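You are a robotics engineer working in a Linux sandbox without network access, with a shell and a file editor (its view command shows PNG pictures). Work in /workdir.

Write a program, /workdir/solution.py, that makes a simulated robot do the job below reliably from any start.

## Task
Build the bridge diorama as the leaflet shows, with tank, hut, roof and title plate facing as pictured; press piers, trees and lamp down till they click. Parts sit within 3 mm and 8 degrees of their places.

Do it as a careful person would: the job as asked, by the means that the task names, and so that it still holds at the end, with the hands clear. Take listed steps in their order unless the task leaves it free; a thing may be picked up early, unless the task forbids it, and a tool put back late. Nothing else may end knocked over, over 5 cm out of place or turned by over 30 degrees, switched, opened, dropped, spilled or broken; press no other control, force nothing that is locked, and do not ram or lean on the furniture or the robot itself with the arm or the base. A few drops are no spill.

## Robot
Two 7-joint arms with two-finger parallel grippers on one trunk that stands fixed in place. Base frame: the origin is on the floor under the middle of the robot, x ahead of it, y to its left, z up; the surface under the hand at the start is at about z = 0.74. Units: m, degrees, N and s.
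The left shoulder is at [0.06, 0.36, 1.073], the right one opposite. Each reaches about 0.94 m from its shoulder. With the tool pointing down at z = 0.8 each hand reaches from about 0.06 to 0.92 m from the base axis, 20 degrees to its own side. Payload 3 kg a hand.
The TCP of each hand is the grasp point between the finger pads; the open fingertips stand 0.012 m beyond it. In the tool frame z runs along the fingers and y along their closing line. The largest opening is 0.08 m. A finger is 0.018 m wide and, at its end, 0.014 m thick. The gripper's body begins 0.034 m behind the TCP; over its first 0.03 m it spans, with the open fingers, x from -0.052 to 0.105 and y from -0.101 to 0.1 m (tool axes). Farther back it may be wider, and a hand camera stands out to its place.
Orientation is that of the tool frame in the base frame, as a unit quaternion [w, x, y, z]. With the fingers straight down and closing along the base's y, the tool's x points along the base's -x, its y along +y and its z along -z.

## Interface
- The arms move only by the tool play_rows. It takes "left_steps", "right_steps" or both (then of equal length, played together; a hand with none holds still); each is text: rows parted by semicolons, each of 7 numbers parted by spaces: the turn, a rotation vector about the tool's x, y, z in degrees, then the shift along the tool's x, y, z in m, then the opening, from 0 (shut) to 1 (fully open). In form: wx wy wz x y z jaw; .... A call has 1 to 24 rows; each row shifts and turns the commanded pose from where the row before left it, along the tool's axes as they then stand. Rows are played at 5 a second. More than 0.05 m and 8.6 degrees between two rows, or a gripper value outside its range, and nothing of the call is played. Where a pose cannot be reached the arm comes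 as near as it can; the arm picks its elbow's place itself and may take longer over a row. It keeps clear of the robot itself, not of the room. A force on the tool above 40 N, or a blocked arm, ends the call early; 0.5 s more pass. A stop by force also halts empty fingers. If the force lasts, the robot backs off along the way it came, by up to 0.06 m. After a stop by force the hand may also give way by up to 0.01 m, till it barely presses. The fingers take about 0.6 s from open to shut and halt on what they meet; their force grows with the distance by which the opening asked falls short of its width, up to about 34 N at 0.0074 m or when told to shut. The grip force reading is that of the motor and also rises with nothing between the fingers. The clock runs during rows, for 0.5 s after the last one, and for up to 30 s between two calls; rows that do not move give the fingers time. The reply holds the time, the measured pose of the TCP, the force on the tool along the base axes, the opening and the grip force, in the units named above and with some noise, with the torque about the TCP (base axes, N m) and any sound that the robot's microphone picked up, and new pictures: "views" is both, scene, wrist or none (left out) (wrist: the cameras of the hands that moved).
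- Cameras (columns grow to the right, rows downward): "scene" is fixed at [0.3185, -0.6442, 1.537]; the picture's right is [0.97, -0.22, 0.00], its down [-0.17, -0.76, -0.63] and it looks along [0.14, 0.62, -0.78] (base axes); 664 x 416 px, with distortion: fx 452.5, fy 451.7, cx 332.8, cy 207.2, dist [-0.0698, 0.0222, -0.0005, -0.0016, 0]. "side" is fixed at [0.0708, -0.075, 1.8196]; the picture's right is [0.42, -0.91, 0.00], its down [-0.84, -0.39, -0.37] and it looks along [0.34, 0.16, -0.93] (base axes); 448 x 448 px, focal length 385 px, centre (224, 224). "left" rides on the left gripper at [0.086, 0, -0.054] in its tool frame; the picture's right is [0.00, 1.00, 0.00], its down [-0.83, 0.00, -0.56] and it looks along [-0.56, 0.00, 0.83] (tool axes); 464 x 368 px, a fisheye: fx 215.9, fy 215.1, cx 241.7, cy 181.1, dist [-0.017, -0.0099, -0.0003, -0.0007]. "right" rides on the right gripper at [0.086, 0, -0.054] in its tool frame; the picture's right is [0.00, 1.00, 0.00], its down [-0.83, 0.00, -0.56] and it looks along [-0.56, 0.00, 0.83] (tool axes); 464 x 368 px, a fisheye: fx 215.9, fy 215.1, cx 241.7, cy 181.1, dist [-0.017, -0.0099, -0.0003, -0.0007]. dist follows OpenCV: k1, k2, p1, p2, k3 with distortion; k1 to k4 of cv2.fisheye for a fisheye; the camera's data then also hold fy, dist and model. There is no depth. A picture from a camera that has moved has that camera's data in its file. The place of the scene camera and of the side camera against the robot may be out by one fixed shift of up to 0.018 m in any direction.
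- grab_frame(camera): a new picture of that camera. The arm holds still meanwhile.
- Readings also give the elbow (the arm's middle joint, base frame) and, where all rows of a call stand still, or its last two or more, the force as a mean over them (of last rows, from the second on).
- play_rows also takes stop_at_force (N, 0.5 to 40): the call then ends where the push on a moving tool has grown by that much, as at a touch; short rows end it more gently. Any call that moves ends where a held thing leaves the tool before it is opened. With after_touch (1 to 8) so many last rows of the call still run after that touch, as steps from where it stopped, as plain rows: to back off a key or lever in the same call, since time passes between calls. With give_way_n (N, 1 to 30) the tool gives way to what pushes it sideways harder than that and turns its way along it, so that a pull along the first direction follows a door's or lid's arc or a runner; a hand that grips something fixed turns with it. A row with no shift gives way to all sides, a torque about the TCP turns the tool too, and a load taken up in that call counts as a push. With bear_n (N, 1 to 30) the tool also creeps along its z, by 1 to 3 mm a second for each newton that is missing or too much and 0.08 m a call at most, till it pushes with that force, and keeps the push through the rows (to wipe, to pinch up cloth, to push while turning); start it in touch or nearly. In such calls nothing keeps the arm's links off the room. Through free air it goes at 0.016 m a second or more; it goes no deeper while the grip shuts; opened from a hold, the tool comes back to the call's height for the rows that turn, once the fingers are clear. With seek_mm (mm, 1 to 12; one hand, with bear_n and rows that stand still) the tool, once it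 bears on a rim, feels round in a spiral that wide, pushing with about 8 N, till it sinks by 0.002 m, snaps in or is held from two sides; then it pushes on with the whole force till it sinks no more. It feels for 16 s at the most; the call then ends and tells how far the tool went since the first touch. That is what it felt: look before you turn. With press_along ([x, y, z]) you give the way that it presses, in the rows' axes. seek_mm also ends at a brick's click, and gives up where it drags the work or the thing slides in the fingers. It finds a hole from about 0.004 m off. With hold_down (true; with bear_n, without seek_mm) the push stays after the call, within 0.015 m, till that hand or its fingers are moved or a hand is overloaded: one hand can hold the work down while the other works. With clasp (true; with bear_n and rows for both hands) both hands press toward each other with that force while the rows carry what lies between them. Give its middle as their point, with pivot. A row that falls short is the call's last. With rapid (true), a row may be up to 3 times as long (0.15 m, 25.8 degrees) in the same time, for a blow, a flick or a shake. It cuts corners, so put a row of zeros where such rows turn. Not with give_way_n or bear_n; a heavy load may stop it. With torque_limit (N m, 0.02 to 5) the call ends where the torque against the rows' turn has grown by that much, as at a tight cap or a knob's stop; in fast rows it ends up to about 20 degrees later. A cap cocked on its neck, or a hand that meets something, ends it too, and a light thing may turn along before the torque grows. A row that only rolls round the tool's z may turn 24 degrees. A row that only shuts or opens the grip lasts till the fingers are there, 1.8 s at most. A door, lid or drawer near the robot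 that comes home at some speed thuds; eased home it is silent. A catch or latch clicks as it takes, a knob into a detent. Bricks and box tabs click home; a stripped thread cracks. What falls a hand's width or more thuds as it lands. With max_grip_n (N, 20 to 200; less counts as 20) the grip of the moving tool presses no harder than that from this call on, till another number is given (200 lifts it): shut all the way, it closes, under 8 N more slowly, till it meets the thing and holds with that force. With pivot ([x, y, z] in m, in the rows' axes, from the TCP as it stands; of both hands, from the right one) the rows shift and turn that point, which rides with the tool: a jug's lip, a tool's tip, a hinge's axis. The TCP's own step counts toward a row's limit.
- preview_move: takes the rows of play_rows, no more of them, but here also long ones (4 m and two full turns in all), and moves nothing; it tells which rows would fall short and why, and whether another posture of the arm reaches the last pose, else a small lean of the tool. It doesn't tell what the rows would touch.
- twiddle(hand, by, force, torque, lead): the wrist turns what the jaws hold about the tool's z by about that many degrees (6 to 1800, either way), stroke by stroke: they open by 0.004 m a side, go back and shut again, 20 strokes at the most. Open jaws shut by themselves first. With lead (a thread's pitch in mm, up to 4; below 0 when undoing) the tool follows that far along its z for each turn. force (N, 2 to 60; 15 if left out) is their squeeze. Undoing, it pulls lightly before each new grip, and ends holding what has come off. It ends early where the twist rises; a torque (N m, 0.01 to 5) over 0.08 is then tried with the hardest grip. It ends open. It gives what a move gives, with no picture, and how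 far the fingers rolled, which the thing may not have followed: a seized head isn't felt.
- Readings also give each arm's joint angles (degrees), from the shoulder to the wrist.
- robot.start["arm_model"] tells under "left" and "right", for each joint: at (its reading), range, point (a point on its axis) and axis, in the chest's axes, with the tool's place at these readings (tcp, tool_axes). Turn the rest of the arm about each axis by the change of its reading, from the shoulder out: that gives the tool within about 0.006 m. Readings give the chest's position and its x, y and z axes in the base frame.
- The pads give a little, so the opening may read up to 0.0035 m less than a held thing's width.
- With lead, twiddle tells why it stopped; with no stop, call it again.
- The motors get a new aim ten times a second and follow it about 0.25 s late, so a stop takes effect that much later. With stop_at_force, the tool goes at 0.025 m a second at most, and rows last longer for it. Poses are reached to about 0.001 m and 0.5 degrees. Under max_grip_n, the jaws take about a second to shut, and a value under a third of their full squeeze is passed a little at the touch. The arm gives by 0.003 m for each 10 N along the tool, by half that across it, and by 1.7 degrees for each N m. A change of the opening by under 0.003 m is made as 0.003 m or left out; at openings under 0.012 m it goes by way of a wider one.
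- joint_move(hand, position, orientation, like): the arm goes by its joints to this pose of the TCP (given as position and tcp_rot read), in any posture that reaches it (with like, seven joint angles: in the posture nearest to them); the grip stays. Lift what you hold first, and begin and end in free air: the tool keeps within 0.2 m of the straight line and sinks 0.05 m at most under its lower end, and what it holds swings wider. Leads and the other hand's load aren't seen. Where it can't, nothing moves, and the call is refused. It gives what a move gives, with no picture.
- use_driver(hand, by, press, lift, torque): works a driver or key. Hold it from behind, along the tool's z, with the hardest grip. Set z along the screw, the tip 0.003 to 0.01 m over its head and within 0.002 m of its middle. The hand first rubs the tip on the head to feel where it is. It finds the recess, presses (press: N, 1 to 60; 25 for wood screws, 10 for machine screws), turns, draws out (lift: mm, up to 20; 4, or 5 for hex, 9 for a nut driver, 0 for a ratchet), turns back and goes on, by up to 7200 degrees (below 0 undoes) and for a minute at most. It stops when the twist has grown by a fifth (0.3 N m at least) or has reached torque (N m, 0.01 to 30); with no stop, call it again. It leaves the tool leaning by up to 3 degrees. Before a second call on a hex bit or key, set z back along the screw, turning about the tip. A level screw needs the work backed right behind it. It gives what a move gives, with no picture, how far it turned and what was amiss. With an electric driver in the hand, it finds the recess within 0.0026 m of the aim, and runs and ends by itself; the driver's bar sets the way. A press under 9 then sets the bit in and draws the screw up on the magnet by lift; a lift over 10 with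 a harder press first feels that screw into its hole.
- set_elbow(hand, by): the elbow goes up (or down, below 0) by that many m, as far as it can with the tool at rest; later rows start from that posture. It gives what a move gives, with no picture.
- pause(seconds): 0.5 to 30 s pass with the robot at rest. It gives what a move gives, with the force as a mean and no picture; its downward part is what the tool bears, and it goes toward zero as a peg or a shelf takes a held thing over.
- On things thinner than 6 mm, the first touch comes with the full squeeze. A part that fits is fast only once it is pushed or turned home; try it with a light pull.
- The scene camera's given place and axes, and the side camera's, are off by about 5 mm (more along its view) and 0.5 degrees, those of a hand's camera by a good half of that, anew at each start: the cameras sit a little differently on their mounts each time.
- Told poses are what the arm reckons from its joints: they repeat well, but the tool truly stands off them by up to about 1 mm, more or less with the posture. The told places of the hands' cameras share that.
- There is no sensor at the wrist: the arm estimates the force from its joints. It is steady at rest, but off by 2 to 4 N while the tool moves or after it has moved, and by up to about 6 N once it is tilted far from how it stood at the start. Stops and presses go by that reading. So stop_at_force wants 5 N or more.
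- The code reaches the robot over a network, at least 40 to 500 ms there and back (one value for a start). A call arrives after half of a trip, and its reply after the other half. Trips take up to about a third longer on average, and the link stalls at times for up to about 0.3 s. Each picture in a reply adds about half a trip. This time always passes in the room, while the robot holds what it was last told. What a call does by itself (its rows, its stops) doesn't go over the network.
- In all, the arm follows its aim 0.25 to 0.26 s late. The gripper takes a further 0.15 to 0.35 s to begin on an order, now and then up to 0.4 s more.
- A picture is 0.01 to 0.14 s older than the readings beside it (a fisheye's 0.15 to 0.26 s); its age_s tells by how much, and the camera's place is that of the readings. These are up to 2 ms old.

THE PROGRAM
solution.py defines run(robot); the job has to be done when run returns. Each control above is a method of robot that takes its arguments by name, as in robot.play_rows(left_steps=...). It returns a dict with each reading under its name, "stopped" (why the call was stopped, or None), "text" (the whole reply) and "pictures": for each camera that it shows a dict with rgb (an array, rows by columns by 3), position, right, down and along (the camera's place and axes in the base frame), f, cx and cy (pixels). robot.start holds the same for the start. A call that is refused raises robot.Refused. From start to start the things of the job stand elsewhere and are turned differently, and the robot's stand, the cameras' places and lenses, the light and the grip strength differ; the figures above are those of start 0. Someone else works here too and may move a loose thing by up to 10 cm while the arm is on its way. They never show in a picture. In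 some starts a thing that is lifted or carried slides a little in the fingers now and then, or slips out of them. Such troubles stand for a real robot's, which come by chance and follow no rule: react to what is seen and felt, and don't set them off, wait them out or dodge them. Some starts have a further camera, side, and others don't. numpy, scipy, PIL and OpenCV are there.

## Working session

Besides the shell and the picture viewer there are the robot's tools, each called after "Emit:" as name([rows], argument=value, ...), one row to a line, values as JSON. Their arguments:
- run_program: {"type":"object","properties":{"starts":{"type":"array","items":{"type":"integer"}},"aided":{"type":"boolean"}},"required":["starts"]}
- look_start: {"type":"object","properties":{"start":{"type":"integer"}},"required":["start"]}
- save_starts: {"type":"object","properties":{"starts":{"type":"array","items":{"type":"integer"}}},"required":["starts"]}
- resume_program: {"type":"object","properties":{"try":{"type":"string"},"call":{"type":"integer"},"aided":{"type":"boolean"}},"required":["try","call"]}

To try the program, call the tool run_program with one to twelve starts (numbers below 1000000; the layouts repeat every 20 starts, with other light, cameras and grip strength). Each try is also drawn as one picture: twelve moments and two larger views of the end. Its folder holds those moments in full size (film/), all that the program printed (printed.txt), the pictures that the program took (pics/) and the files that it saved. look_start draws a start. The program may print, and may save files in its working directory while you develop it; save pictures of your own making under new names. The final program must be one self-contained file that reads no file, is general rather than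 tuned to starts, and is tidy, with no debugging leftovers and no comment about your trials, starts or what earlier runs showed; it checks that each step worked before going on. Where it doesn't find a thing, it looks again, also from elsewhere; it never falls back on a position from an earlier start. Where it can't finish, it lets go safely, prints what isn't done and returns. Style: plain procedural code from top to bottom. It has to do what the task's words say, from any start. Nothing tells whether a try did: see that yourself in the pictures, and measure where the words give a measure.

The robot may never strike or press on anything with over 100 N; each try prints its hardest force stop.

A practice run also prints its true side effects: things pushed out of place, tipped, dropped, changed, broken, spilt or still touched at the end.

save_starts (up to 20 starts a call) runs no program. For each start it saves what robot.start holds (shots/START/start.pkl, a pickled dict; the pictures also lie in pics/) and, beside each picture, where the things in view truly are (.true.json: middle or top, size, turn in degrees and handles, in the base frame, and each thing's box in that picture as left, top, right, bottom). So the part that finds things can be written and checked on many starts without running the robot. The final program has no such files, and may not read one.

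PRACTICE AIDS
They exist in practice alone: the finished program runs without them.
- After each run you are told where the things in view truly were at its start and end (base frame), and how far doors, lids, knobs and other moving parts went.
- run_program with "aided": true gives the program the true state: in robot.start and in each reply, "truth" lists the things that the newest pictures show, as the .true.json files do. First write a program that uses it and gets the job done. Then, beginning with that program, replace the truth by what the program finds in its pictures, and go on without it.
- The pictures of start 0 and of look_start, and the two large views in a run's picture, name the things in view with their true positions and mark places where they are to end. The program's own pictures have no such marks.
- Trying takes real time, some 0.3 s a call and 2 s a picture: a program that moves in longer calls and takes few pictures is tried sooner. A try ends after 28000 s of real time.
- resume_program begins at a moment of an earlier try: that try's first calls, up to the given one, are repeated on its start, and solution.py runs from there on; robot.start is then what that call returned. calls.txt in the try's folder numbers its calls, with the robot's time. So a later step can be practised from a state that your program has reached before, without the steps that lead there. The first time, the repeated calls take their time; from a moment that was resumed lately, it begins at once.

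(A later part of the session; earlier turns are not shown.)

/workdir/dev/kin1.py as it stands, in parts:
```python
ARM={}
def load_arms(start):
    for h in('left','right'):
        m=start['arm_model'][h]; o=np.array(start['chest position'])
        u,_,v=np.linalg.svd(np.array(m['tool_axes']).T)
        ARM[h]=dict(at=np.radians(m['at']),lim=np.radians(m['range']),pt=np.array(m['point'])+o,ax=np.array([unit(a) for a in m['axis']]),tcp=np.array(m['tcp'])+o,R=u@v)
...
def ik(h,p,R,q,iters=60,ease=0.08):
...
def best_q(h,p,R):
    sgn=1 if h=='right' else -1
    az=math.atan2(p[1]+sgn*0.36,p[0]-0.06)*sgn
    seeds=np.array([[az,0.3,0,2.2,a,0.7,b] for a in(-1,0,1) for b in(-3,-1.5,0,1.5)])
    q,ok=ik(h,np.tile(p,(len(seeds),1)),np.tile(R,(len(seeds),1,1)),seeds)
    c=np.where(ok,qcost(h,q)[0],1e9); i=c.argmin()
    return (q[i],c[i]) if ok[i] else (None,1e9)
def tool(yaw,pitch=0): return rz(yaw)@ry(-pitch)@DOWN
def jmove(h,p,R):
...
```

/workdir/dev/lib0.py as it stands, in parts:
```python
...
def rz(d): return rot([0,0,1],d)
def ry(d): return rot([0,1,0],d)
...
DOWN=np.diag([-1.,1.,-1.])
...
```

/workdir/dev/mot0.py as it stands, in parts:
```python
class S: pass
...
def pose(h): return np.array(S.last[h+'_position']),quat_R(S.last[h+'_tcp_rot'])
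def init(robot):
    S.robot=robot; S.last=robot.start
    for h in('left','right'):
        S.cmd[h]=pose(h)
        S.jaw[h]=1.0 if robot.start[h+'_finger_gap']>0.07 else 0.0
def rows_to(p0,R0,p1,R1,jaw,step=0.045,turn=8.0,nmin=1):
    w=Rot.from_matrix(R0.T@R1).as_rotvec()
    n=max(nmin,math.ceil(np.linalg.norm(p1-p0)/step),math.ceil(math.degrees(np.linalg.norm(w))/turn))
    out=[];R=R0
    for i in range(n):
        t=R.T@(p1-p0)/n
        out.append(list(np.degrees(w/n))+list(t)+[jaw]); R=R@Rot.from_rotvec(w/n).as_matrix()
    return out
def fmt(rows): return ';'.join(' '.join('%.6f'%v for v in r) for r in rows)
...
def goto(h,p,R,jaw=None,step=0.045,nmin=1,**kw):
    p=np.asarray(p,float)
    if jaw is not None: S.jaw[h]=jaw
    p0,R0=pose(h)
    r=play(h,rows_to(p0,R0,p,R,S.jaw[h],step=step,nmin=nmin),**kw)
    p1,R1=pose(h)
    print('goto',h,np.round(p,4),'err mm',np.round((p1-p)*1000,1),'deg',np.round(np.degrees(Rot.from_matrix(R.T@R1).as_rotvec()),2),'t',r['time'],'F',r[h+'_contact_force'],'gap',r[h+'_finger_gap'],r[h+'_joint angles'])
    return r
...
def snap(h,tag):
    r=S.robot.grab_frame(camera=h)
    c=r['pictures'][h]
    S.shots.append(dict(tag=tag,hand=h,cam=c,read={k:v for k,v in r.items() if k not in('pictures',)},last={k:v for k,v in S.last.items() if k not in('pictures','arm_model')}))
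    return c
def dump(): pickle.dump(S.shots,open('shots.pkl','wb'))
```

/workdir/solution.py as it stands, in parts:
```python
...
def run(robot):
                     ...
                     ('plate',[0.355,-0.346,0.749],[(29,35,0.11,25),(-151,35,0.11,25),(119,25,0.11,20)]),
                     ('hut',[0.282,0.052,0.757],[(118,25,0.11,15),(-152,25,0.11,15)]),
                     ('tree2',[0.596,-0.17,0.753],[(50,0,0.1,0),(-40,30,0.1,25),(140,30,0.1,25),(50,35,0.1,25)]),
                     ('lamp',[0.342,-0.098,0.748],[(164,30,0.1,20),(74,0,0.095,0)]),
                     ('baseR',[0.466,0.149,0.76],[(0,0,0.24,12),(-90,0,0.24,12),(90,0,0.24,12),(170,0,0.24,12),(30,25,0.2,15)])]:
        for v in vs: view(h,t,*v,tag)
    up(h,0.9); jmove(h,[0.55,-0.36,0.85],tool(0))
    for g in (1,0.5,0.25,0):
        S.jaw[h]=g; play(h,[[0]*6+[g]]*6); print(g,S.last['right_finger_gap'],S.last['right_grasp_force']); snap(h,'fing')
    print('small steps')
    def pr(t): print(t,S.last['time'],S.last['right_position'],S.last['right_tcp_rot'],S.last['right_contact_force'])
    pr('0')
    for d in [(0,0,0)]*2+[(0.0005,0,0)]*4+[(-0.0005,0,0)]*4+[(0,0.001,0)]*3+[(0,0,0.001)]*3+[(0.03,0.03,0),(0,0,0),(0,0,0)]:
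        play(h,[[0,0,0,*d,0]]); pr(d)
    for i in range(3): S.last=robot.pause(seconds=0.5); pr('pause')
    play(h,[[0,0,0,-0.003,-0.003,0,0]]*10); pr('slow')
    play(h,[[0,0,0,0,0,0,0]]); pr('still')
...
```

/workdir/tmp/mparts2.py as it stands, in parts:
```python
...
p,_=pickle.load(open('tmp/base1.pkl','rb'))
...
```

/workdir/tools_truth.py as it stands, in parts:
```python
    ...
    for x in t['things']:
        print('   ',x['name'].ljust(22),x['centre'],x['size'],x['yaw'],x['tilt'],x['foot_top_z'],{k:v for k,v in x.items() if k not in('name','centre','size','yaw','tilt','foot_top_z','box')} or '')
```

View /workdir/tmp/a.png

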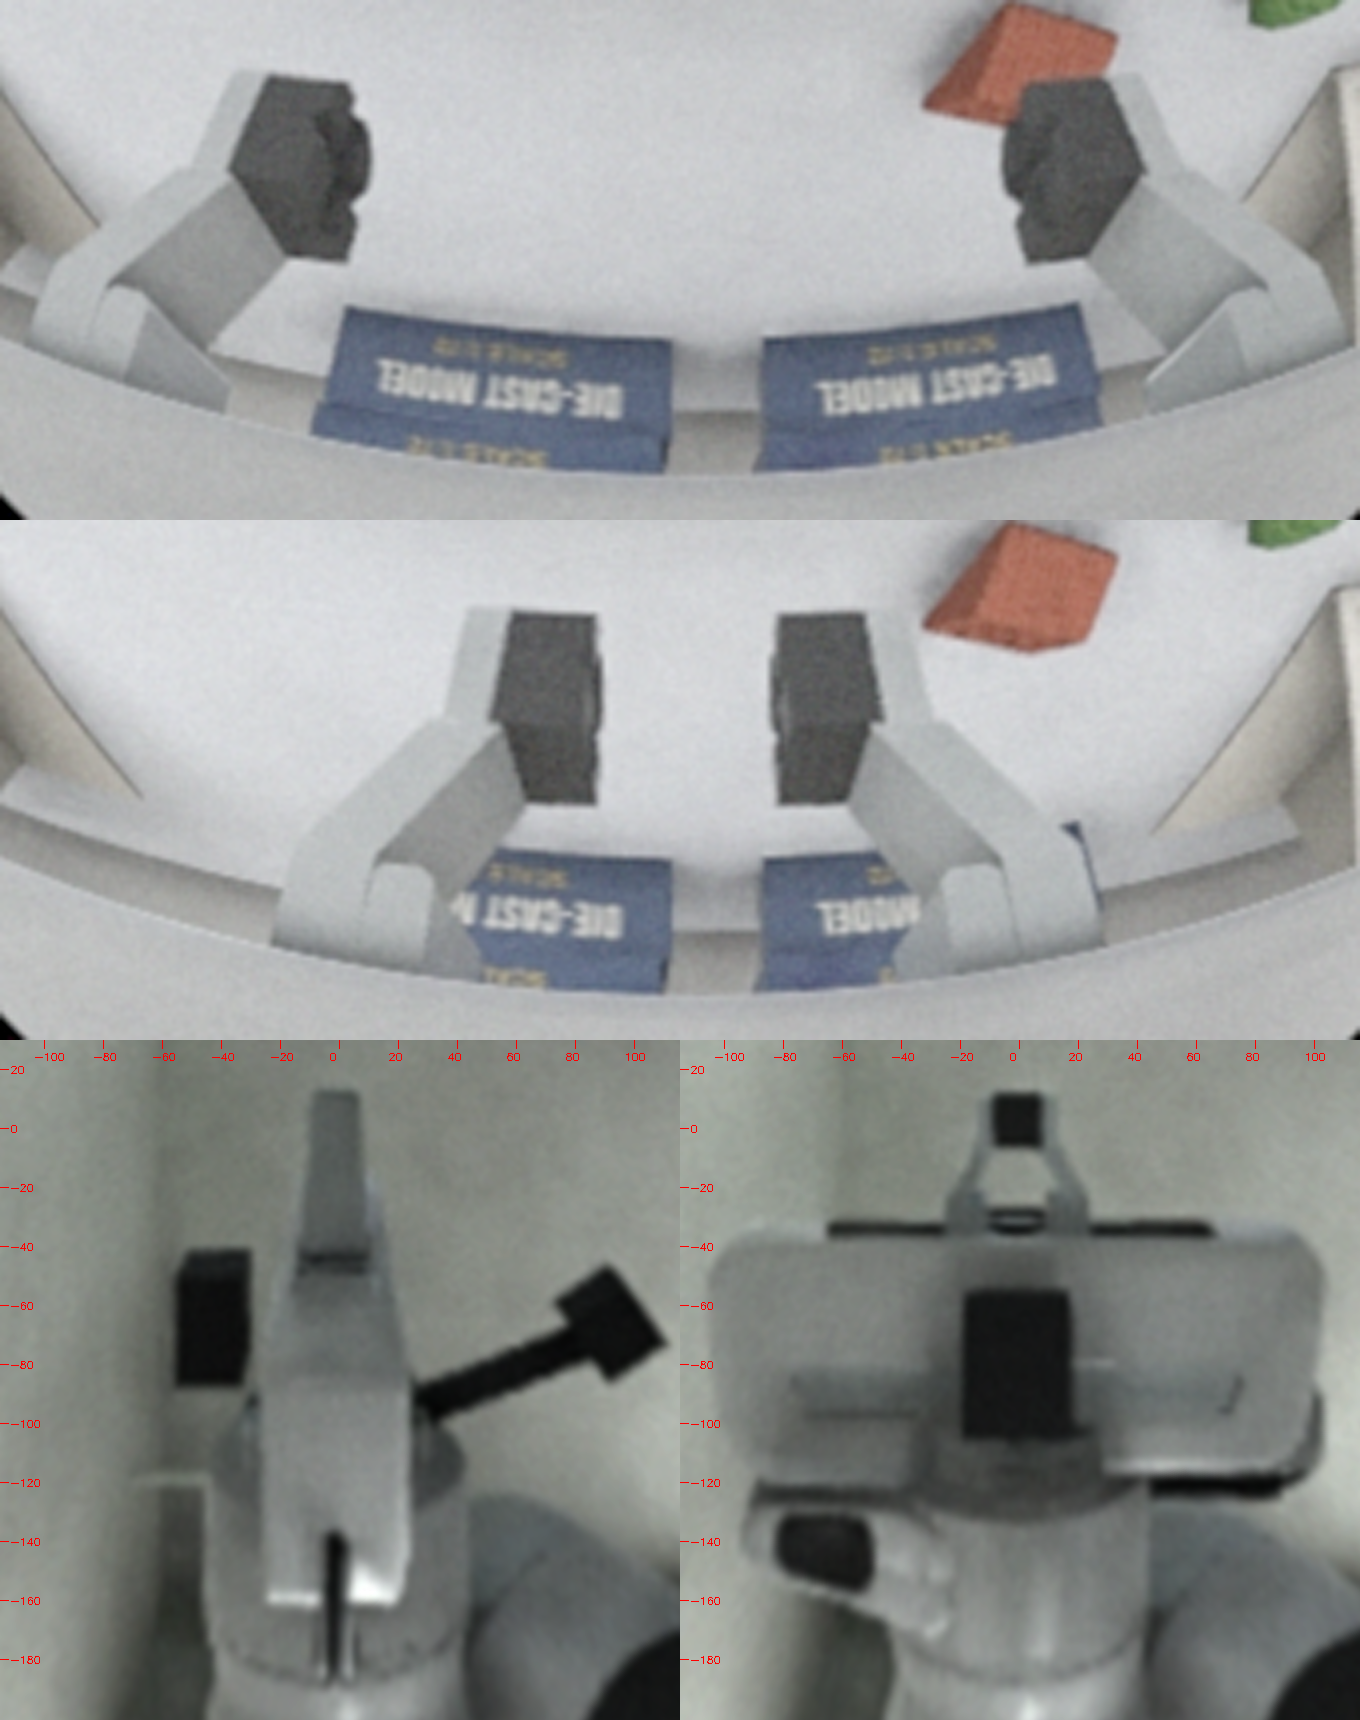

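```bash
cd /workdir && export OMP_NUM_THREADS=1 OPENBLAS_NUM_THREADS=1
python3 tmp/mparts.py; cat tmp/mparts2.py | head -60; python3 tmp/mparts2.py; python3 -c "
import pickle; p,c=pickle.load(open('tmp/base1.pkl','rb')); print({k:round(float(v),2) for k,v in p.items()})"
```

```text
{'X': 346.43, 'Y': 399.59, 'Z': 739.44, 'yaw': 12.42, 'w': 9.6, 'l': 44.06, 'h': 19.85, 'a': 28.62, 'b': 31.76, 'c': 24.4, 't': 26.82, 'd': 40.62} 
cal [-0.37 -0.08 -3.37 -0.2  -0.12 -0.1  -0.05] res [0.21 0.57 0.38]
pv [[0.0, 0.1, -0.0], [-0.0, -0.1, -0.0], [-0.0, -0.0, 0.0]]
{'X': 441.3, 'Y': 446.76, 'Z': 740.92, 'yaw': -94.06, 'l': 74.58, 'w': 27.98, 'h': 6.79, 'k': 26.15, 't': 9.69} 
cal [-0.37 -0.08 -3.37 -0.2  -0.12 -0.1  -0.05] res [0.15 0.2  0.31 0.15]
pv [[-0.0, 0.0, -0.1], [0.1, -0.1, 0.1], [-0.1, 0.0, -0.0], [0.1, 0.1, -0.0]]
{'X': 525.26, 'Y': 446.78, 'Z': 740.95, 'yaw': -92.36, 'l': 74.71, 'w': 3.93, 'h': 6.47, 'u': 51.68, 'v': 2.42, 'k': 28.51, 't': 32.57, 'e': 73.1, 'f': 48.16, 'g': 49.04, 'm': 24.5, 'n': 23.14, 'o': 0.03, 'b': 1.06, 'c': 1.91} 
cal [-0.37 -0.08 -3.37 -0.2  -0.12 -0.1  -0.05] res [0.12 0.14 0.19 0.21 0.18]
pv [[-0.1, 0.0, -0.0], [0.0, -0.1, -0.0], [-0.1, 0.0, -0.0], [0.0, -0.1, 0.1], [0.1, 0.1, -0.0]]
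import sys; sys.path.insert(0,'dev')
from meas import *
s4=pickle.load(open('runs/004_start0/shots.pkl','rb')); s5=pickle.load(open('runs/005_start0/shots.pkl','rb'))
src=open('tmp/mbase2.py').read(); exec(src[src.index('def frame'):src.index('p,cal=pickle')])
p,_=pickle.load(open('tmp/base1.pkl','rb'))
def viaTCP(s):
    h=s['hand']; c=dict(s['cam']); c['position']=np.array(s['last'][h+'_position'])+quat_R(s['last'][h+'_tcp_rot'])@np.array([0.0862,0,-0.0542]); return c
def G(sh,tag,idx=None): 
    c=[viaTCP(s) for s in sh if s['tag']==tag]; return [c[i] for i in idx] if idx else c
p.update(X=466,Y=149,yaw=-92.7)
_,cal,*_=fit(base,p,['X','Y','yaw'],G(s5,'baseR'),[.3,3.5,4.3,-.3,.1,0,0],free_cal=True,col=col,Rs=(5,4,4,4,3,3,3,2,2),perview=0.3)
pickle.dump(cal,open('tmp/calR.pkl','wb'))
ims=[]
def go(fn,p,cams,half,show,pose=None,col=None,zc=10,fixed=('Z',)):
    p,_,cs,m,T=fit(fn,p,['X','Y','yaw'],cams,cal,Rs=(9,9,7,7,5,5,4,4),pose=pose,quiet=True,col=col,perview=0.5)
    p,_,cs,m,T=fit(fn,p,[k for k in p if k not in fixed],cams,cal,perview=0.4,Rs=(5,5,4,4,3,3,3,2,2,2,1.5,1.5),pose=pose,col=col)
    for i in show: ims.append(overlay(cs[i],m,T,[p['X']/1000,p['Y']/1000,0.74+zc/1000],half,col,n=400))
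def hut(p):
    w,i,h=p['w'],p['i'],p['h']
    return [box(-w,w,g*i,g*w,0,h) for g in(-1,1)]+[box(g*i,g*w,-w,w,0,h) for g in(-1,1)]+[box(p['d0'],p['d1'],-w-.05,-w+1,0,p['d2']),box(p['w0'],p['w1'],-w-.05,-w+1,p['w2'],p['w3'])]+[box(g*(w-1),g*(w+.05),-p['s0'],p['s0'],p['s2'],p['s3']) for g in(-1,1)]
go(hut,dict(X=282,Y=52,Z=740,yaw=-152,w=18,i=15,h=34,d0=-12,d1=-1.5,d2=25,w0=4,w1=13,w2=14,w3=24,s0=7,s2=14,s3=24),G(s4,'hut',[0,1,2,3])+G(s5,'hut'),.035,[2,4],col=[0,0,0,0,1,2,2,2],zc=17)
def roof(p): return [[(x,g*y,z) for x in(-p['l'],p['l']) for g in(-1,1) for y,z in[(p['w'],p['a']),(p['w'],p['b']),(0,p['t'])]],box(-14.5,14.5,-14.5,14.5,0,6)]
go(roof,dict(X=645,Y=-266,Z=740,yaw=-112,l=21,w=22,a=5,b=8,t=23),G(s5,'roof'),.035,[2,3])
def plate(p): return [[(x,y,z) for x in(-p['l'],p['l']) for y,z in[(7,0),(-7,0),(-7,p['a']),(p['b'],p['t']),(p['c'],p['t'])]]]
go(plate,dict(X=355,Y=-346,Z=740,yaw=-151,l=38,a=5,b=-1,c=7,t=19),G(s4,'plate',[1,2,3])+G(s5,'plate'),.045,[1,3])
lie=lambda L:(lambda p:T_(np.array([p['X'],p['Y'],p['Z']])/1000,rz(p['yaw'])@ry(p['tilt']))@T_([0,0,-L/2000],np.eye(3)))
def tree(p): return [lathe([(p['f'],0),(p['f'],p['fh'])]),lathe([(p['s'],p['fh']),(p['s'],p['sh']),(p['k'],p['kh'])]),lathe([(p['k'],p['kh']),(p['k'],p['z0'])]),lathe([(p['r0'],p['z0']),(p['r1'],27),(p['r2'],33),(p['r3'],43),(p['r4'],53),(p['r5'],63),(p['r6'],71),(p['r7'],76),(0.2,79)])]
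t0=dict(Z=753,tilt=90,f=11,fh=4,s=6,sh=11,k=3.5,kh=16,z0=21.5,r0=7,r1=11,r2=13,r3=13.5,r4=13,r5=10.5,r6=7,r7=3.5)
go(tree,dict(X=596,Y=-170,yaw=-40,**t0),G(s5,'tree2'),.045,[0,3],lie(79),col=[0,0,0,1],zc=13,fixed=())
go(tree,dict(X=406,Y=-165,yaw=90,**t0),G(s4,'tree',[0,1]),.045,[0],lie(79),col=[0,0,0,1],zc=13,fixed=('Z','tilt'))
def lamp(p): return [lathe([(p['f'],0),(p['f'],p['fh'])]),lathe([(p['s'],1),(p['s'],p['sh']),(p['k'],p['kh'])]),lathe([(p['k'],10),(p['k2'],56)],n=12),lathe([(p['g0'],p['gz']),(p['g1'],p['cz'])]),lathe([(p['c'],p['cz']),(p['c'],p['cz']+.5),(0.2,67)])]
l0=dict(X=341,Y=-98,Z=748,tilt=93,f=10,fh=3,s=6.6,sh=15,k=2,kh=19,k2=1.8,g0=3,gz=53,g1=5,cz=62,c=6.5)
go(lamp,dict(yaw=158,**l0),G(s4,'lamp',[2]),.04,[0],lie(67),col=[0,0,0,1,0],zc=8,fixed=('Z','tilt'))
go(lamp,dict(yaw=158,**l0),G(s5,'lamp'),.04,[0,1],lie(67),col=[0,0,0,1,0],zc=8,fixed=('Z','tilt'))
mont(ims,'tmp/a.png',4)
{'X': 466.0, 'Y': 149.22, 'yaw': -92.7} 
cal [ 0.34  2.84  4.8  -0.37  0.1  -0.04 -0.  ] res [0.24 0.25 0.25 0.3 ]
pv [[0.0, 0.0, -0.0], [-0.0, -0.0, 0.1], [-0.0, 0.0, 0.0], [0.0, -0.0, -0.2]]
{'X': 282.09, 'Y': 52.0, 'yaw': -152.28, 'w': 18.11, 'i': 14.96, 'h': 33.38, 'd0': -12.05, 'd1': -1.08, 'd2': 25.25, 'w0': 4.06, 'w1': 12.9, 'w2': 13.6, 'w3': 24.42, 's0': 6.92, 's2': 13.45, 's3': 24.08} 
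cal [ 0.34  2.84  4.8  -0.37  0.1  -0.04 -0.  ] res [0.17 0.2  0.15 0.22 0.22 0.29]
pv [[0.2, -0.3, 0.1], [0.4, -0.2, 0.1], [-0.4, -0.2, 0.0], [-0.2, 0.1, 0.0], [0.3, 0.4, 0.0], [-0.4, 0.3, 0.0]]
{'X': 643.85, 'Y': -265.28, 'yaw': -111.68, 'l': 20.78, 'w': 22.57, 'a': 5.85, 'b': 8.71, 't': 23.29} 
cal [ 0.34  2.84  4.8  -0.37  0.1  -0.04 -0.  ] res [0.36 0.46 0.59 0.35]
pv [[0.1, -0.1, -0.0], [0.4, 0.2, 0.2], [-0.4, -0.0, -0.3], [-0.1, -0.1, -0.1]]
{'X': 355.75, 'Y': -346.26, 'yaw': -151.12, 'l': 38.05, 'a': 5.16, 'b': -2.04, 'c': 6.96, 't': 18.11} 
cal [ 0.34  2.84  4.8  -0.37  0.1  -0.04 -0.  ] res [0.12 0.16 0.17 0.26 0.25]
pv [[-0.1, 0.1, -0.1], [-0.1, 0.0, -0.1], [-0.1, 0.1, -0.0], [0.1, -0.1, -0.1], [0.2, -0.1, -0.1]]
{'X': 595.27, 'Y': -169.54, 'yaw': -40.14, 'Z': 752.94, 'tilt': 90.26, 'f': 11.95, 'fh': 2.96, 's': 6.07, 'sh': 9.73, 'k': 3.28, 'kh': 14.48, 'z0': 20.98, 'r0': 7.98, 'r1': 12.58, 'r2': 13.89, 'r3': 13.56, 'r4': 13.83, 'r5': 11.8, 'r6': 8.56, 'r7': 5.64} 
cal [ 0.34  2.84  4.8  -0.37  0.1  -0.04 -0.  ] res [0.29 0.28 0.41 0.26]
pv [[0.3, 0.3, -0.1], [-0.4, -0.4, -0.1], [-0.0, 0.1, 0.1], [0.1, -0.0, 0.0]]
{'X': 406.06, 'Y': -165.31, 'yaw': 89.41, 'f': 11.72, 'fh': 3.07, 's': 6.07, 'sh': 10.09, 'k': 3.44, 'kh': 15.18, 'z0': 21.3, 'r0': 8.21, 'r1': 12.64, 'r2': 13.96, 'r3': 13.6, 'r4': 13.69, 'r5': 11.8, 'r6': 8.33, 'r7': 5.56} 
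cal [ 0.34  2.84  4.8  -0.37  0.1  -0.04 -0.  ] res [0.21 0.39]
pv [[0.4, -0.1, -0.0], [-0.4, 0.1, -0.1]]
{'yaw': 154.51, 'X': 342.25, 'Y': -97.76, 'f': 9.87, 'fh': 2.98, 's': 6.79, 'sh': 14.97, 'k': 2.35, 'kh': 19.01, 'k2': 1.65, 'g0': 2.85, 'gz': 52.08, 'g1': 5.57, 'cz': 62.24, 'c': 6.65} 
cal [ 0.34  2.84  4.8  -0.37  0.1  -0.04 -0.  ] res [0.09]
pv [[-0.0, 0.0, -0.0]]
{'yaw': 154.32, 'X': 341.59, 'Y': -98.38, 'f': 9.8, 'fh': 3.33, 's': 6.75, 'sh': 15.24, 'k': 2.38, 'kh': 19.32, 'k2': 1.62, 'g0': 2.89, 'gz': 52.18, 'g1': 5.59, 'cz': 62.53, 'c': 6.84} 
cal [ 0.34  2.84  4.8  -0.37  0.1  -0.04 -0.  ] res [0.18 0.14]
pv [[-0.2, 0.1, 0.2], [0.2, -0.1, 0.1]]
{'X': 467.44, 'Y': 149.17, 'Z': 740.0, 'yaw': -92.53, 'zp': 11.03, 'zw': 12.67, 'bi': 76.4, 'bo': 158.16, 'by': 84.07, 'zb': 41.1, 'road': 27.85, 'px': 40.06, 'pix': 10.39, 'piy': 44.38, 'pw': 3.37, 'pz': 17.67, 'ty': -71.74, 'tix': 38.64, 'tiy': 7.36, 'tw': 2.01, 'tz': 16.88, 'hx': 120.25, 'hy': 56.96, 'hw': 14.73, 'hz': 46.24, 'r': 3.05, 'z1': 48.82, 'r2': 2.14, 'z2': 50.78, 'x1': 101.87, 'y1': -46.23, 'x2': -108.28, 'y2': -56.04, 'x3': -122.2, 'y3': 57.97}
```

```bash
cd /workdir && export OMP_NUM_THREADS=1 OPENBLAS_NUM_THREADS=1 && cat > dev/mot1.py <<'E'
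def T_(p,R=np.eye(3)):
    T=np.eye(4);T[:3,:3]=R;T[:3,3]=p;return T
def tr(x=0,y=0,z=0): return T_([x/1000,y/1000,z/1000])
def Rt(R): return T_([0,0,0],R)
CMD={}
def meas(h): return T_(*pose(h))
def sync(h): CMD[h]=meas(h)
def pl(h,rows,**kw):
    for i in range(0,len(rows),24):
        S.last=S.robot.play_rows(**{h+'_steps':fmt(rows[i:i+24])},**kw)
        for r in rows[i:i+24]: CMD[h]=CMD[h]@T_(r[3:6],Rot.from_rotvec(np.radians(r[:3])).as_matrix())
        if S.last['stopped'] or 'bear_n' in kw: sync(h); break
    return S.last
def go(h,Ts,jaw=None,step=0.045,still=0,**kw):
    if jaw is not None: S.jaw[h]=jaw
    A=CMD[h]; rows=[]
    for T in (Ts if isinstance(Ts,list) else [Ts]):
        rows+=rows_to(A[:3,3],A[:3,:3],T[:3,3],T[:3,:3],S.jaw[h],step=step); A=T
    pl(h,rows+[[0]*6+[S.jaw[h]]]*still,**kw); rep(h,A)
def rep(h,A=None,tag=''):
    r=S.last; M=meas(h); A=CMD[h] if A is None else A
    print(tag,'t %.1f'%r['time'],np.round(M[:3,3]*1000,1),'err',np.round((M-A)[:3,3]*1000,1),np.round(np.degrees(Rot.from_matrix(A[:3,:3].T@M[:3,:3]).as_rotvec()),1),'F',r[h+'_contact_force'],'gap',r[h+'_finger_gap'],r[h+'_grasp_force'],r['stopped'],{k:r[k] for k in r if 'sound' in k or 'heard' in k})
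def jm(h,T,zs=0.9):
    A=CMD[h].copy()
    if A[2,3]<zs-0.01: A[2,3]=zs; go(h,A)
    B=T.copy(); B[2,3]=max(zs,T[2,3])
    assert jmove(h,B[:3,3],B[:3,:3]); CMD[h]=B
def grip(h,jaw,**kw):
    S.jaw[h]=jaw; pl(h,[[0]*6+[jaw]],**kw); rep(h,tag='grip')
def truth(h,name):
    r=S.robot.grab_frame(camera=h); S.shots.append(dict(tag=name,hand=h,cam=r['pictures'][h],cmd=CMD[h].copy(),last={k:v for k,v in S.last.items() if k not in('pictures','arm_model')}))
    t=r.get('truth',[]); t=t['things'] if isinstance(t,dict) else t
    for x in t:
        if name in x['name']: print('   ',x['name'],x['centre'],x['yaw'],x['tilt'],x['foot_top_z'])
def start(robot):
    init(robot); load_arms(robot.start if 'arm_model' in robot.start else pickle.load(open('/workdir/shots/0/start.pkl','rb')))
    for h in('left','right'): sync(h)
def best_of(h,Ts): return min(Ts,key=lambda T:best_q(h,T[:3,3],T[:3,:3])[1])
E
cat > dev/ex4.py <<'E'
BASE=T_([.466,.1492,.74],rz(-92.7))
def run(robot):
    start(robot); h='left'
    P=T_([.3464,.3996,.74],rz(12.4))@tr(-13)   # origin on pivot edge, x toward lugs
    for h0 in (13,):
        gap=60
        def at(u,z): return P@tr(u-gap/2,0,z+12)@Rt(Rbest)
        Rbest=min([tool(90),tool(-90)],key=lambda R:best_q(h,P[:3,3]+[0,0,.03],P[:3,:3]@R)[1])
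        jm(h,at(25,60)); go(h,at(25,60),jaw=gap/80); go(h,at(25,h0),still=1); truth(h,'pier')
        go(h,at(20.5,h0)); truth(h,'pier')
        arc=[at(20*math.cos(a)-h0*math.sin(a),20*math.sin(a)+h0*math.cos(a)) for a in np.radians(np.arange(6,61,6))]
        go(h,arc); truth(h,'pier'); print(S.last['text'])
        go(h,at(-2,70)); truth(h,'pier')
    dump()
E
cat dev/lib0.py dev/mot0.py dev/kin1.py dev/mot1.py dev/ex4.py > solution.py
```

```text
(no output)
```

Emit:
run_program(starts=[0], aided=true)

```text
start 0: the program crashed; ended at 0 s after 0 calls; force stops 0; side effects: none; picture: runs/006_start0/film.png
truly, at the start (base frame, m): diorama base middle [0.466, 0.149, 0.765], turned -93.0 degrees; bridge truss middle [0.638, 0.405, 0.757], turned -76.0 degrees; bridge truss middle [0.524, 0.446, 0.757], turned -92.0 degrees; bridge deck middle [0.441, 0.447, 0.745], turned -94.0 degrees; guard hut middle [0.282, 0.052, 0.757], turned -152.0 degrees; hut roof middle [0.645, -0.266, 0.751], turned -112.0 degrees; title plate middle [0.355, -0.346, 0.749], turned -151.0 degrees; forest green model middle [0.354, -0.264, 0.757], turned 169.0 degrees; bridge pier middle [0.346, 0.399, 0.75], turned -168.0 degrees; model tree middle [0.596, -0.17, 0.753], turned 140.0 degrees; bridge pier middle [0.31, 0.524, 0.75], turned 150.0 degrees; model tree middle [0.406, -0.165, 0.753], turned -90.0 degrees; model street lamp middle [0.342, -0.098, 0.748], turned 74.0 degrees; diorama leaflet middle [0.762, 0.089, 0.873], turned -90.0 degrees; blue retail carton middle [0.856, -0.253, 0.815], turned -92.0 degrees; yellow flock jar middle [0.836, 0.47, 0.776], turned -74.0 degrees
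truly, at the end (base frame, m): diorama base middle [0.466, 0.149, 0.765], turned -93.0 degrees; bridge truss middle [0.638, 0.405, 0.757], turned -76.0 degrees; bridge truss middle [0.524, 0.446, 0.757], turned -92.0 degrees; bridge deck middle [0.441, 0.447, 0.745], turned -94.0 degrees; guard hut middle [0.282, 0.052, 0.757], turned -152.0 degrees; hut roof middle [0.645, -0.266, 0.751], turned -112.0 degrees; title plate middle [0.355, -0.346, 0.749], turned -151.0 degrees; forest green model middle [0.354, -0.264, 0.757], turned 169.0 degrees; bridge pier middle [0.346, 0.399, 0.75], turned -168.0 degrees; model tree middle [0.596, -0.17, 0.753], turned 140.0 degrees; bridge pier middle [0.31, 0.524, 0.75], turned 150.0 degrees; model tree middle [0.406, -0.165, 0.753], turned -90.0 degrees; model street lamp middle [0.342, -0.098, 0.748], turned 74.0 degrees; diorama leaflet middle [0.762, 0.089, 0.873], turned -90.0 degrees; blue retail carton middle [0.856, -0.253, 0.815], turned -92.0 degrees; yellow flock jar middle [0.836, 0.47, 0.776], turned -74.0 degrees
no ik [0.3288199  0.39573476 0.9       ]
Traceback (most recent call last):
  File "solution.py", line 193, in run
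    jm(h,at(25,60)); go(h,at(25,60),jaw=gap/80); go(h,at(25,h0),still=1); truth(h,'pier')
    ~~^^^^^^^^^^^^^
  File "solution.py", line 173, in jm
    assert jmove(h,B[:3,3],B[:3,:3]); CMD[h]=B
           ~~~~~^^^^^^^^^^^^^^^^^^^^
AssertionError
```

```bash
cd /workdir && export OMP_NUM_THREADS=1 OPENBLAS_NUM_THREADS=1 && cat dev/lib0.py dev/kin1.py > tmp/k.py && cat >> tmp/k.py <<'E'
st=pickle.load(open('shots/0/start.pkl','rb')); load_arms(st)
m=st['arm_model']['left']
for i in range(7): print(m['at'][i],m['range'][i],np.round(ARM['left']['pt'][i],4),m['axis'][i])
print(ARM['left']['tcp'],np.round(ARM['left']['R'],3))
m=st['arm_model']['right']
for i in range(7): print(m['at'][i],m['range'][i],np.round(ARM['right']['pt'][i],4),m['axis'][i])
rng=np.random.default_rng(0); lim=ARM['left']['lim']
for z in(0.755,0.8,0.9,1.0):
    print('z',z)
    for r in(0.2,0.23,0.25,0.27,0.3,0.35,0.4,0.7,0.75,0.8,0.83):
        s=''
        for yaw in range(-180,180,20):
            p=np.array([0.06+r,0.36,z]); R=tool(yaw)
            q,c=best_q('left',p,R)
            if q is None:
                seeds=rng.uniform(lim[:,0],lim[:,1],(60,7)); q,ok=ik('left',np.tile(p,(60,1)),np.tile(R,(60,1,1)),seeds)
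                s+=' ~~' if ok.any() else ' --'
            else: s+=' %2d'%c
        print('%.2f'%r,s)
E
python3 tmp/k.py
```

```text
0.18 [-164.0, 164.0] [0.06   0.36   1.0729] [0.0, 0.0, -1.0]
-5.59 [-99.0, 99.0] [0.06   0.36   1.0729] [0.0031, 1.0, 0.0]
3.4 [-164.0, 164.0] [0.0292 0.3601 1.3874] [0.0974, -0.0003, -0.9952]
127.12 [6.0, 174.0] [0.1112 0.355  1.3954] [0.062, 0.9981, 0.0058]
0.42 [-164.0, 164.0] [0.4809 0.3327 1.2649] [-0.8508, 0.0499, 0.523]
58.42 [-33.0, 179.0] [0.4809 0.3327 1.2649] [0.0583, 0.9983, -0.0004]
3.33 [-209.0, 119.0] [0.5689 0.3275 1.1579] [-0.0007, 0.0004, 1.0]
[0.5689 0.3275 1.0579] [[-1.     0.     0.001]
 [ 0.     1.    -0.   ]
 [-0.001 -0.    -1.   ]]
9.61 [-164.0, 164.0] [ 0.06   -0.36    1.0729] [0.0, 0.0, 1.0]
-4.93 [-99.0, 99.0] [ 0.06   -0.36    1.0729] [-0.167, 0.986, 0.0]
5.26 [-164.0, 164.0] [ 0.0332 -0.3645  1.3877] [-0.0847, -0.0143, 0.9963]
123.29 [6.0, 174.0] [ 0.1127 -0.3434  1.3948] [-0.2562, 0.9666, -0.0079]
0.51 [-164.0, 164.0] [ 0.4774 -0.2476  1.2848] [0.8514, 0.2218, -0.4753]
61.64 [-33.0, 179.0] [ 0.4774 -0.2476  1.2848] [-0.2521, 0.9677, 0.0]
14.62 [-209.0, 119.0] [ 0.5625 -0.2255  1.1778] [-0.0004, -0.0001, -1.0]
z 0.755
0.20   3  3  3  3  3  3  3  3  3  3  3  3  3  3  3  3  3  3
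0.23   2  2  2  2  2  2  2  2  2  2  2  2  2  2  2  2  2  2
0.25   2  2  2  2  2  2  2  2  2  2  2  2  2  2  2  2  2  2
0.27   2  2  1  2  2  2  2  2  2  2  2  2  2  2  2  2  1  2
0.30   2  2  2  2  2  2  2  2  2  2  2  2  2  2  2  1  1  1
0.35   0  0  0  0  0  0  0  0  0  0  0  0  0  0  0  0  0  0
0.40   0  0  0  0  0  0  0  0  0  0  0  0  0  0  0  0  0  0
0.70   0  0  0  0  0  0  0  0  0  0  0  0  0  0  0  1 ~~  0
0.75   0  0  0  0  0  0  0  0  0  0  0  0  0  0  0  2 ~~  0
0.80   0  0  0  0  0 -- -- -- -- -- -- -- -- -- -- -- -- --
0.83  -- -- -- -- -- -- -- -- -- -- -- -- -- -- -- -- -- --
z 0.8
0.20  ~~ ~~  4  5 ~~ ~~ ~~ ~~ ~~ ~~  6  5  5 ~~ ~~ ~~  5 ~~
0.23  ~~ ~~  4  4 -- ~~ ~~ ~~ ~~ ~~  6  4  4 ~~ ~~ ~~  4 ~~
0.25  ~~ ~~  4 ~~ ~~ -- ~~ ~~ ~~ ~~  6 ~~  4 ~~ ~~ ~~  4 ~~
0.27  ~~ ~~  4 ~~ ~~ ~~ ~~ ~~ ~~ ~~ ~~ ~~ ~~ ~~ ~~ ~~  4 ~~
0.30  ~~ ~~  4 ~~ ~~ ~~ ~~ ~~ ~~ ~~ ~~ ~~ ~~ ~~ ~~ ~~  4 ~~
0.35   1  1  1  1  1  1  0  0  0  0  0  0  0  0  1  2 ~~  1
0.40   0  0  0  0  0  0  0  0  0  0  0  0  0  0  0  1 ~~  0
0.70   0  0  0  0  0  0  0  0  0  0  0  0  0  0  0  1 ~~  0
0.75   0  0  0  0  0  0  0  0  0  0  0  0  0  0  0  2 ~~  0
0.80   0  0  0  0  0  0  0  0  0  0  0  0  0  0  0 ~~ --  1
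0.83  -- -- -- -- -- -- -- -- -- -- -- -- -- -- -- -- -- --
z 0.9
0.20  -- -- -- -- -- -- -- -- -- -- -- -- -- -- -- -- -- --
0.23  -- -- -- -- -- -- -- -- -- -- -- -- -- -- -- -- -- --
0.25  -- -- -- -- -- -- -- -- -- -- -- -- -- -- -- -- -- --
0.27  -- -- -- -- -- -- -- -- -- -- -- -- -- -- -- -- -- --
0.30  ~~ ~~ ~~ ~~ ~~ ~~ ~~ ~~ ~~ ~~ ~~ ~~ ~~ ~~ ~~ ~~ ~~ ~~
0.35   1  1  1  1  1  1  1  1  1  1  1  1  1  1  1 ~~ ~~  1
0.40   0  0  0  0  0  0  0  0  0  0  0  0  0  0  0 ~~ ~~  1
0.70   0  0  0  0  0  0  0  0  0  0  0  0  0  0  0  2 ~~  0
0.75   0  0  0  0  0  0  0  0  0  0  0  0  0  0  0 ~~ ~~  0
0.80   0  0  0  0  0  0  0  0  0  0  0  0  0  0  0 ~~ ~~  1
0.83  -- -- -- -- -- -- -- -- -- -- -- -- -- -- -- -- -- --
z 1.0
0.20  -- -- -- -- -- -- -- -- -- -- -- -- -- -- -- -- -- --
0.23  -- -- -- -- -- -- -- -- -- -- -- -- -- -- -- -- -- --
0.25  ~~ ~~ ~~ ~~ ~~ ~~ ~~ ~~ ~~ ~~ ~~ ~~ ~~ ~~ ~~ ~~ ~~ ~~
0.27  ~~ ~~ ~~ ~~ ~~ ~~ ~~ ~~ ~~ ~~ ~~ ~~ ~~ ~~ ~~ ~~ ~~ ~~
0.30   1  1  1  1  1  1  1  1  1  1  1  1  1  1  1  2 ~~  1
0.35   0  0  0  0  0  0  0  0  0  0  0  0  0  0  0  2 ~~  0
0.40   0  0  0  0  0  0  0  0  0  0  0  0  0  0  0 ~~ ~~  0
0.70   0  0  0  0  0  0  0  0  0  0  0  0  0  0  0 ~~ ~~  0
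0.75   0  0  0  0  0  0  0  0  0  0  0  0  0  0  0 ~~ ~~  0
0.80  -- -- -- -- -- -- -- -- -- -- -- -- -- -- -- -- -- --
0.83  -- -- -- -- -- -- -- -- -- -- -- -- -- -- -- -- -- --
```

```bash
cd /workdir && export OMP_NUM_THREADS=1 OPENBLAS_NUM_THREADS=1 && cat > dev/ex4.py <<'E'
BASE=T_([.466,.1492,.74],rz(-92.7))
def run(robot):
    start(robot); h='left'
    P=T_([.3464,.3996,.74],rz(12.4))@tr(-13)   # origin on pivot edge, x toward lugs
    for h0 in (13,):
        gap=60
        def at(u,z): return P@tr(u,0,z)@Rt(ry(14))@tr(-gap/2,0,12)@Rt(tool(90))
        jm(h,at(75,110),0.85); go(h,at(27,40),jaw=gap/80); go(h,at(25,h0),still=1); truth(h,'pier')
        go(h,at(20.5,h0)); truth(h,'pier')
        arc=[at(20*math.cos(a)-h0*math.sin(a),20*math.sin(a)+h0*math.cos(a)) for a in np.radians(np.arange(6,61,6))]
        go(h,arc); truth(h,'pier'); print(S.last['text'])
        go(h,at(20,70)); truth(h,'pier')
    dump()
E
cat dev/lib0.py dev/mot0.py dev/kin1.py dev/mot1.py dev/ex4.py > solution.py
```

```text
(no output)
```

Emit:
run_program(starts=[0], aided=true)

```text
start 0: the program ran to its end; ended at 10 s after 10 calls; force stops 0; side effects: none; picture: runs/007_start0/film.png
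truly, at the start (base frame, m): diorama base middle [0.466, 0.149, 0.765], turned -93.0 degrees; bridge truss middle [0.638, 0.405, 0.757], turned -76.0 degrees; bridge truss middle [0.524, 0.446, 0.757], turned -92.0 degrees; bridge deck middle [0.441, 0.447, 0.745], turned -94.0 degrees; guard hut middle [0.282, 0.052, 0.757], turned -152.0 degrees; hut roof middle [0.645, -0.266, 0.751], turned -112.0 degrees; title plate middle [0.355, -0.346, 0.749], turned -151.0 degrees; forest green model middle [0.354, -0.264, 0.757], turned 169.0 degrees; bridge pier middle [0.346, 0.399, 0.75], turned -168.0 degrees; model tree middle [0.596, -0.17, 0.753], turned 140.0 degrees; bridge pier middle [0.31, 0.524, 0.75], turned 150.0 degrees; model tree middle [0.406, -0.165, 0.753], turned -90.0 degrees; model street lamp middle [0.342, -0.098, 0.748], turned 74.0 degrees; diorama leaflet middle [0.762, 0.089, 0.873], turned -90.0 degrees; blue retail carton middle [0.856, -0.253, 0.815], turned -92.0 degrees; yellow flock jar middle [0.836, 0.47, 0.776], turned -74.0 degrees
truly, at the end (base frame, m): diorama base middle [0.466, 0.149, 0.765], turned -93.0 degrees; bridge truss middle [0.638, 0.405, 0.757], turned -76.0 degrees; bridge truss middle [0.524, 0.446, 0.757], turned -92.0 degrees; bridge deck middle [0.441, 0.447, 0.745], turned -94.0 degrees; guard hut middle [0.282, 0.052, 0.757], turned -152.0 degrees; hut roof middle [0.645, -0.266, 0.751], turned -112.0 degrees; title plate middle [0.355, -0.346, 0.749], turned -151.0 degrees; forest green model middle [0.354, -0.264, 0.757], turned 169.0 degrees; bridge pier middle [0.338, 0.398, 0.75], turned -168.0 degrees; model tree middle [0.596, -0.17, 0.753], turned 140.0 degrees; bridge pier middle [0.31,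 0.524, 0.75], turned 150.0 degrees; model tree middle [0.406, -0.165, 0.753], turned -90.0 degrees; model street lamp middle [0.342, -0.098, 0.748], turned 74.0 degrees; blue retail carton middle [0.856, -0.253, 0.815], turned -92.0 degrees; blue retail carton middle [0.856, -0.25, 0.765], turned -88.0 degrees; diorama leaflet middle [0.762, 0.089, 0.873], turned -90.0 degrees
jm left [0.381 0.407 0.869] c 0.5 dq 90 dt 2.9 err [-0.1 -0.2  0.3] [-0.  -0.2 -0.1] [ -7  -7  -2 160   1  41  93] [-3.8 -0.1  4.1 -0.   0.5  0.1 -0.1] None
 t 4.3 [334.3 396.8 799.1] err [-0.2 -0.2  0.2] [-0.  -0.2 -0.1] F [-0.4, 1.1, 0.7] gap 0.06 0.1 None {}
 t 5.3 [332.7 396.4 772.1] err [ 0.2 -0.1  0.2] [-0.  -0.2 -0.1] F [0.0, -0.3, 1.6] gap 0.06 0.0 None {}
    bridge pier [0.346, 0.399, 0.75] -168.0 90 [0.74, 0.76]
    bridge pier [0.31, 0.524, 0.75] 150.0 90 [0.74, 0.76]
 t 6.2 [328.4 395.4 771.9] err [ 0.3 -0.2 -0. ] [-0.  -0.2 -0.1] F [0.7, -0.5, 0.8] gap 0.06 0.0 None {}
    bridge pier [0.346, 0.399, 0.75] -168.0 90 [0.74, 0.76]
    bridge pier [0.31, 0.524, 0.75] 150.0 90 [0.74, 0.76]
 t 8.8 [306.5 390.7 782.8] err [-0.4 -0.2  0.1] [-0.  -0.2 -0.1] F [0.5, -1.1, 1.3] gap 0.06 0.0 None {}
    bridge pier [0.338, 0.398, 0.75] -168.0 90 [0.74, 0.76]
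    bridge pier [0.31, 0.524, 0.75] 150.0 90 [0.74, 0.76]
time: 8.8
left_position: [0.3065, 0.3907, 0.7828]
left_tcp_rot: [0.094, 0.774, -0.622, -0.078]
left_contact_force: [0.5, -1.1, 1.3]
left_moment: [0.18, 0.09, 0.08]
left_finger_gap: 0.06
left_grasp_force: 0.0
left_joint angles: [-5.7, 4.1, -1.0, 172.0, 3.9, 18.0, 91.8]
left_elbow: [0.164, 0.372, 1.382]
right_position: [0.5622, -0.2255, 1.078]
right_tcp_rot: [0.0, 0.0, 1.0, 0.0]
right_contact_force: [-0.3, 0.3, -0.6]
right_moment: [0.04, -0.05, 0.1]
right_finger_gap: 0.08
right_grasp_force: 0.0
right_joint angles: [9.6, -4.9, 5.3, 123.3, 0.5, 61.6, 14.6]
right_elbow: [0.113, -0.3429, 1.395]
left joints allow a turn about the tool's z of: [320.0, -30.0]
chest position: [0.0, -0.0, 1.0729]
chest axes: [[1.0, 0.0, 0.0], [0.0, 1.0, 0.0], [0.0, 0.0, 1.0]]
 t 9.9 [327.7 395.8 829.1] err [0.1 0.3 0.2] [-0.  -0.2 -0.1] F [-1.4, -0.2, -0.3] gap 0.06 0.1 None {}
    bridge pier [0.338, 0.398, 0.75] -168.0 90 [0.74, 0.76]
    bridge pier [0.31, 0.524, 0.75] 150.0 90 [0.74, 0.76]
```

```bash
cd /workdir && export OMP_NUM_THREADS=1 OPENBLAS_NUM_THREADS=1
cat > dev/ex4.py <<'E'
BASE=T_([.466,.1492,.74],rz(-92.7))
def lug(side,flip,b,deep=20.0):
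    # tool pose in pier frame (lying: -x is up); b = angle from the pier's top toward -x
    R=ry(-b)@rz(180*flip)@DOWN; tz=R[:,2]; lat=ry(-b)@[1,0,0]*-1
    c,s=math.cos(math.radians(b)),math.sin(math.radians(b))
    z=deep+12*c+9*s; x=10-(2+12*s+9*c)
    return T_(np.array([x,side*36.3,z])/1000,R)
def cost(h,Ts): return sum(best_q(h,T[:3,3],T[:3,:3])[1] for T in Ts)
def run(robot):
    start(robot); h='left'
    P=T_([.3464,.3996,.75],rz(12.4)@ry(90))@tr(0,0,-13)
    G=lug(1,0,60,19.3)
    for flip in(0,1):
        G=lug(1,flip,60,19.3); W=P@G; print(np.round(W,3),cost(h,[W]))
        if W[2,0]<0: break     # camera side down at the pick
    pre=P@tr(0,0,5)@G
    jm(h,tr(40,0,90)@pre,0.8); go(h,tr(10,0,35)@pre,jaw=30/80); go(h,pre,still=1); truth(h,'pier')
    go(h,P@G,step=0.003); truth(h,'pier'); grip(h,0); truth(h,'pier')
    go(h,[tr(5,0,20)@P@G,tr(40,0,90)@P@G]); truth(h,'pier')
    U=min([T_([.45,.60,.74],rz(y)) for y in range(0,360,30)],key=lambda U:cost(h,[U@G])); print(np.round(U,3))
    G2=tr(0,0,0.7)@G
    jm(h,tr(0,0,100)@U@G2,0.85); go(h,tr(0,0,6)@U@G2,still=1); truth(h,'pier'); go(h,tr(0,0,0.5)@U@G2,step=0.003)
    grip(h,30/80); go(h,tr(0,0,60)@U@G2); truth(h,'pier')
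    dump()
E
cat dev/lib0.py dev/mot0.py dev/kin1.py dev/mot1.py dev/ex4.py > solution.py
```

```text
(no output)
```

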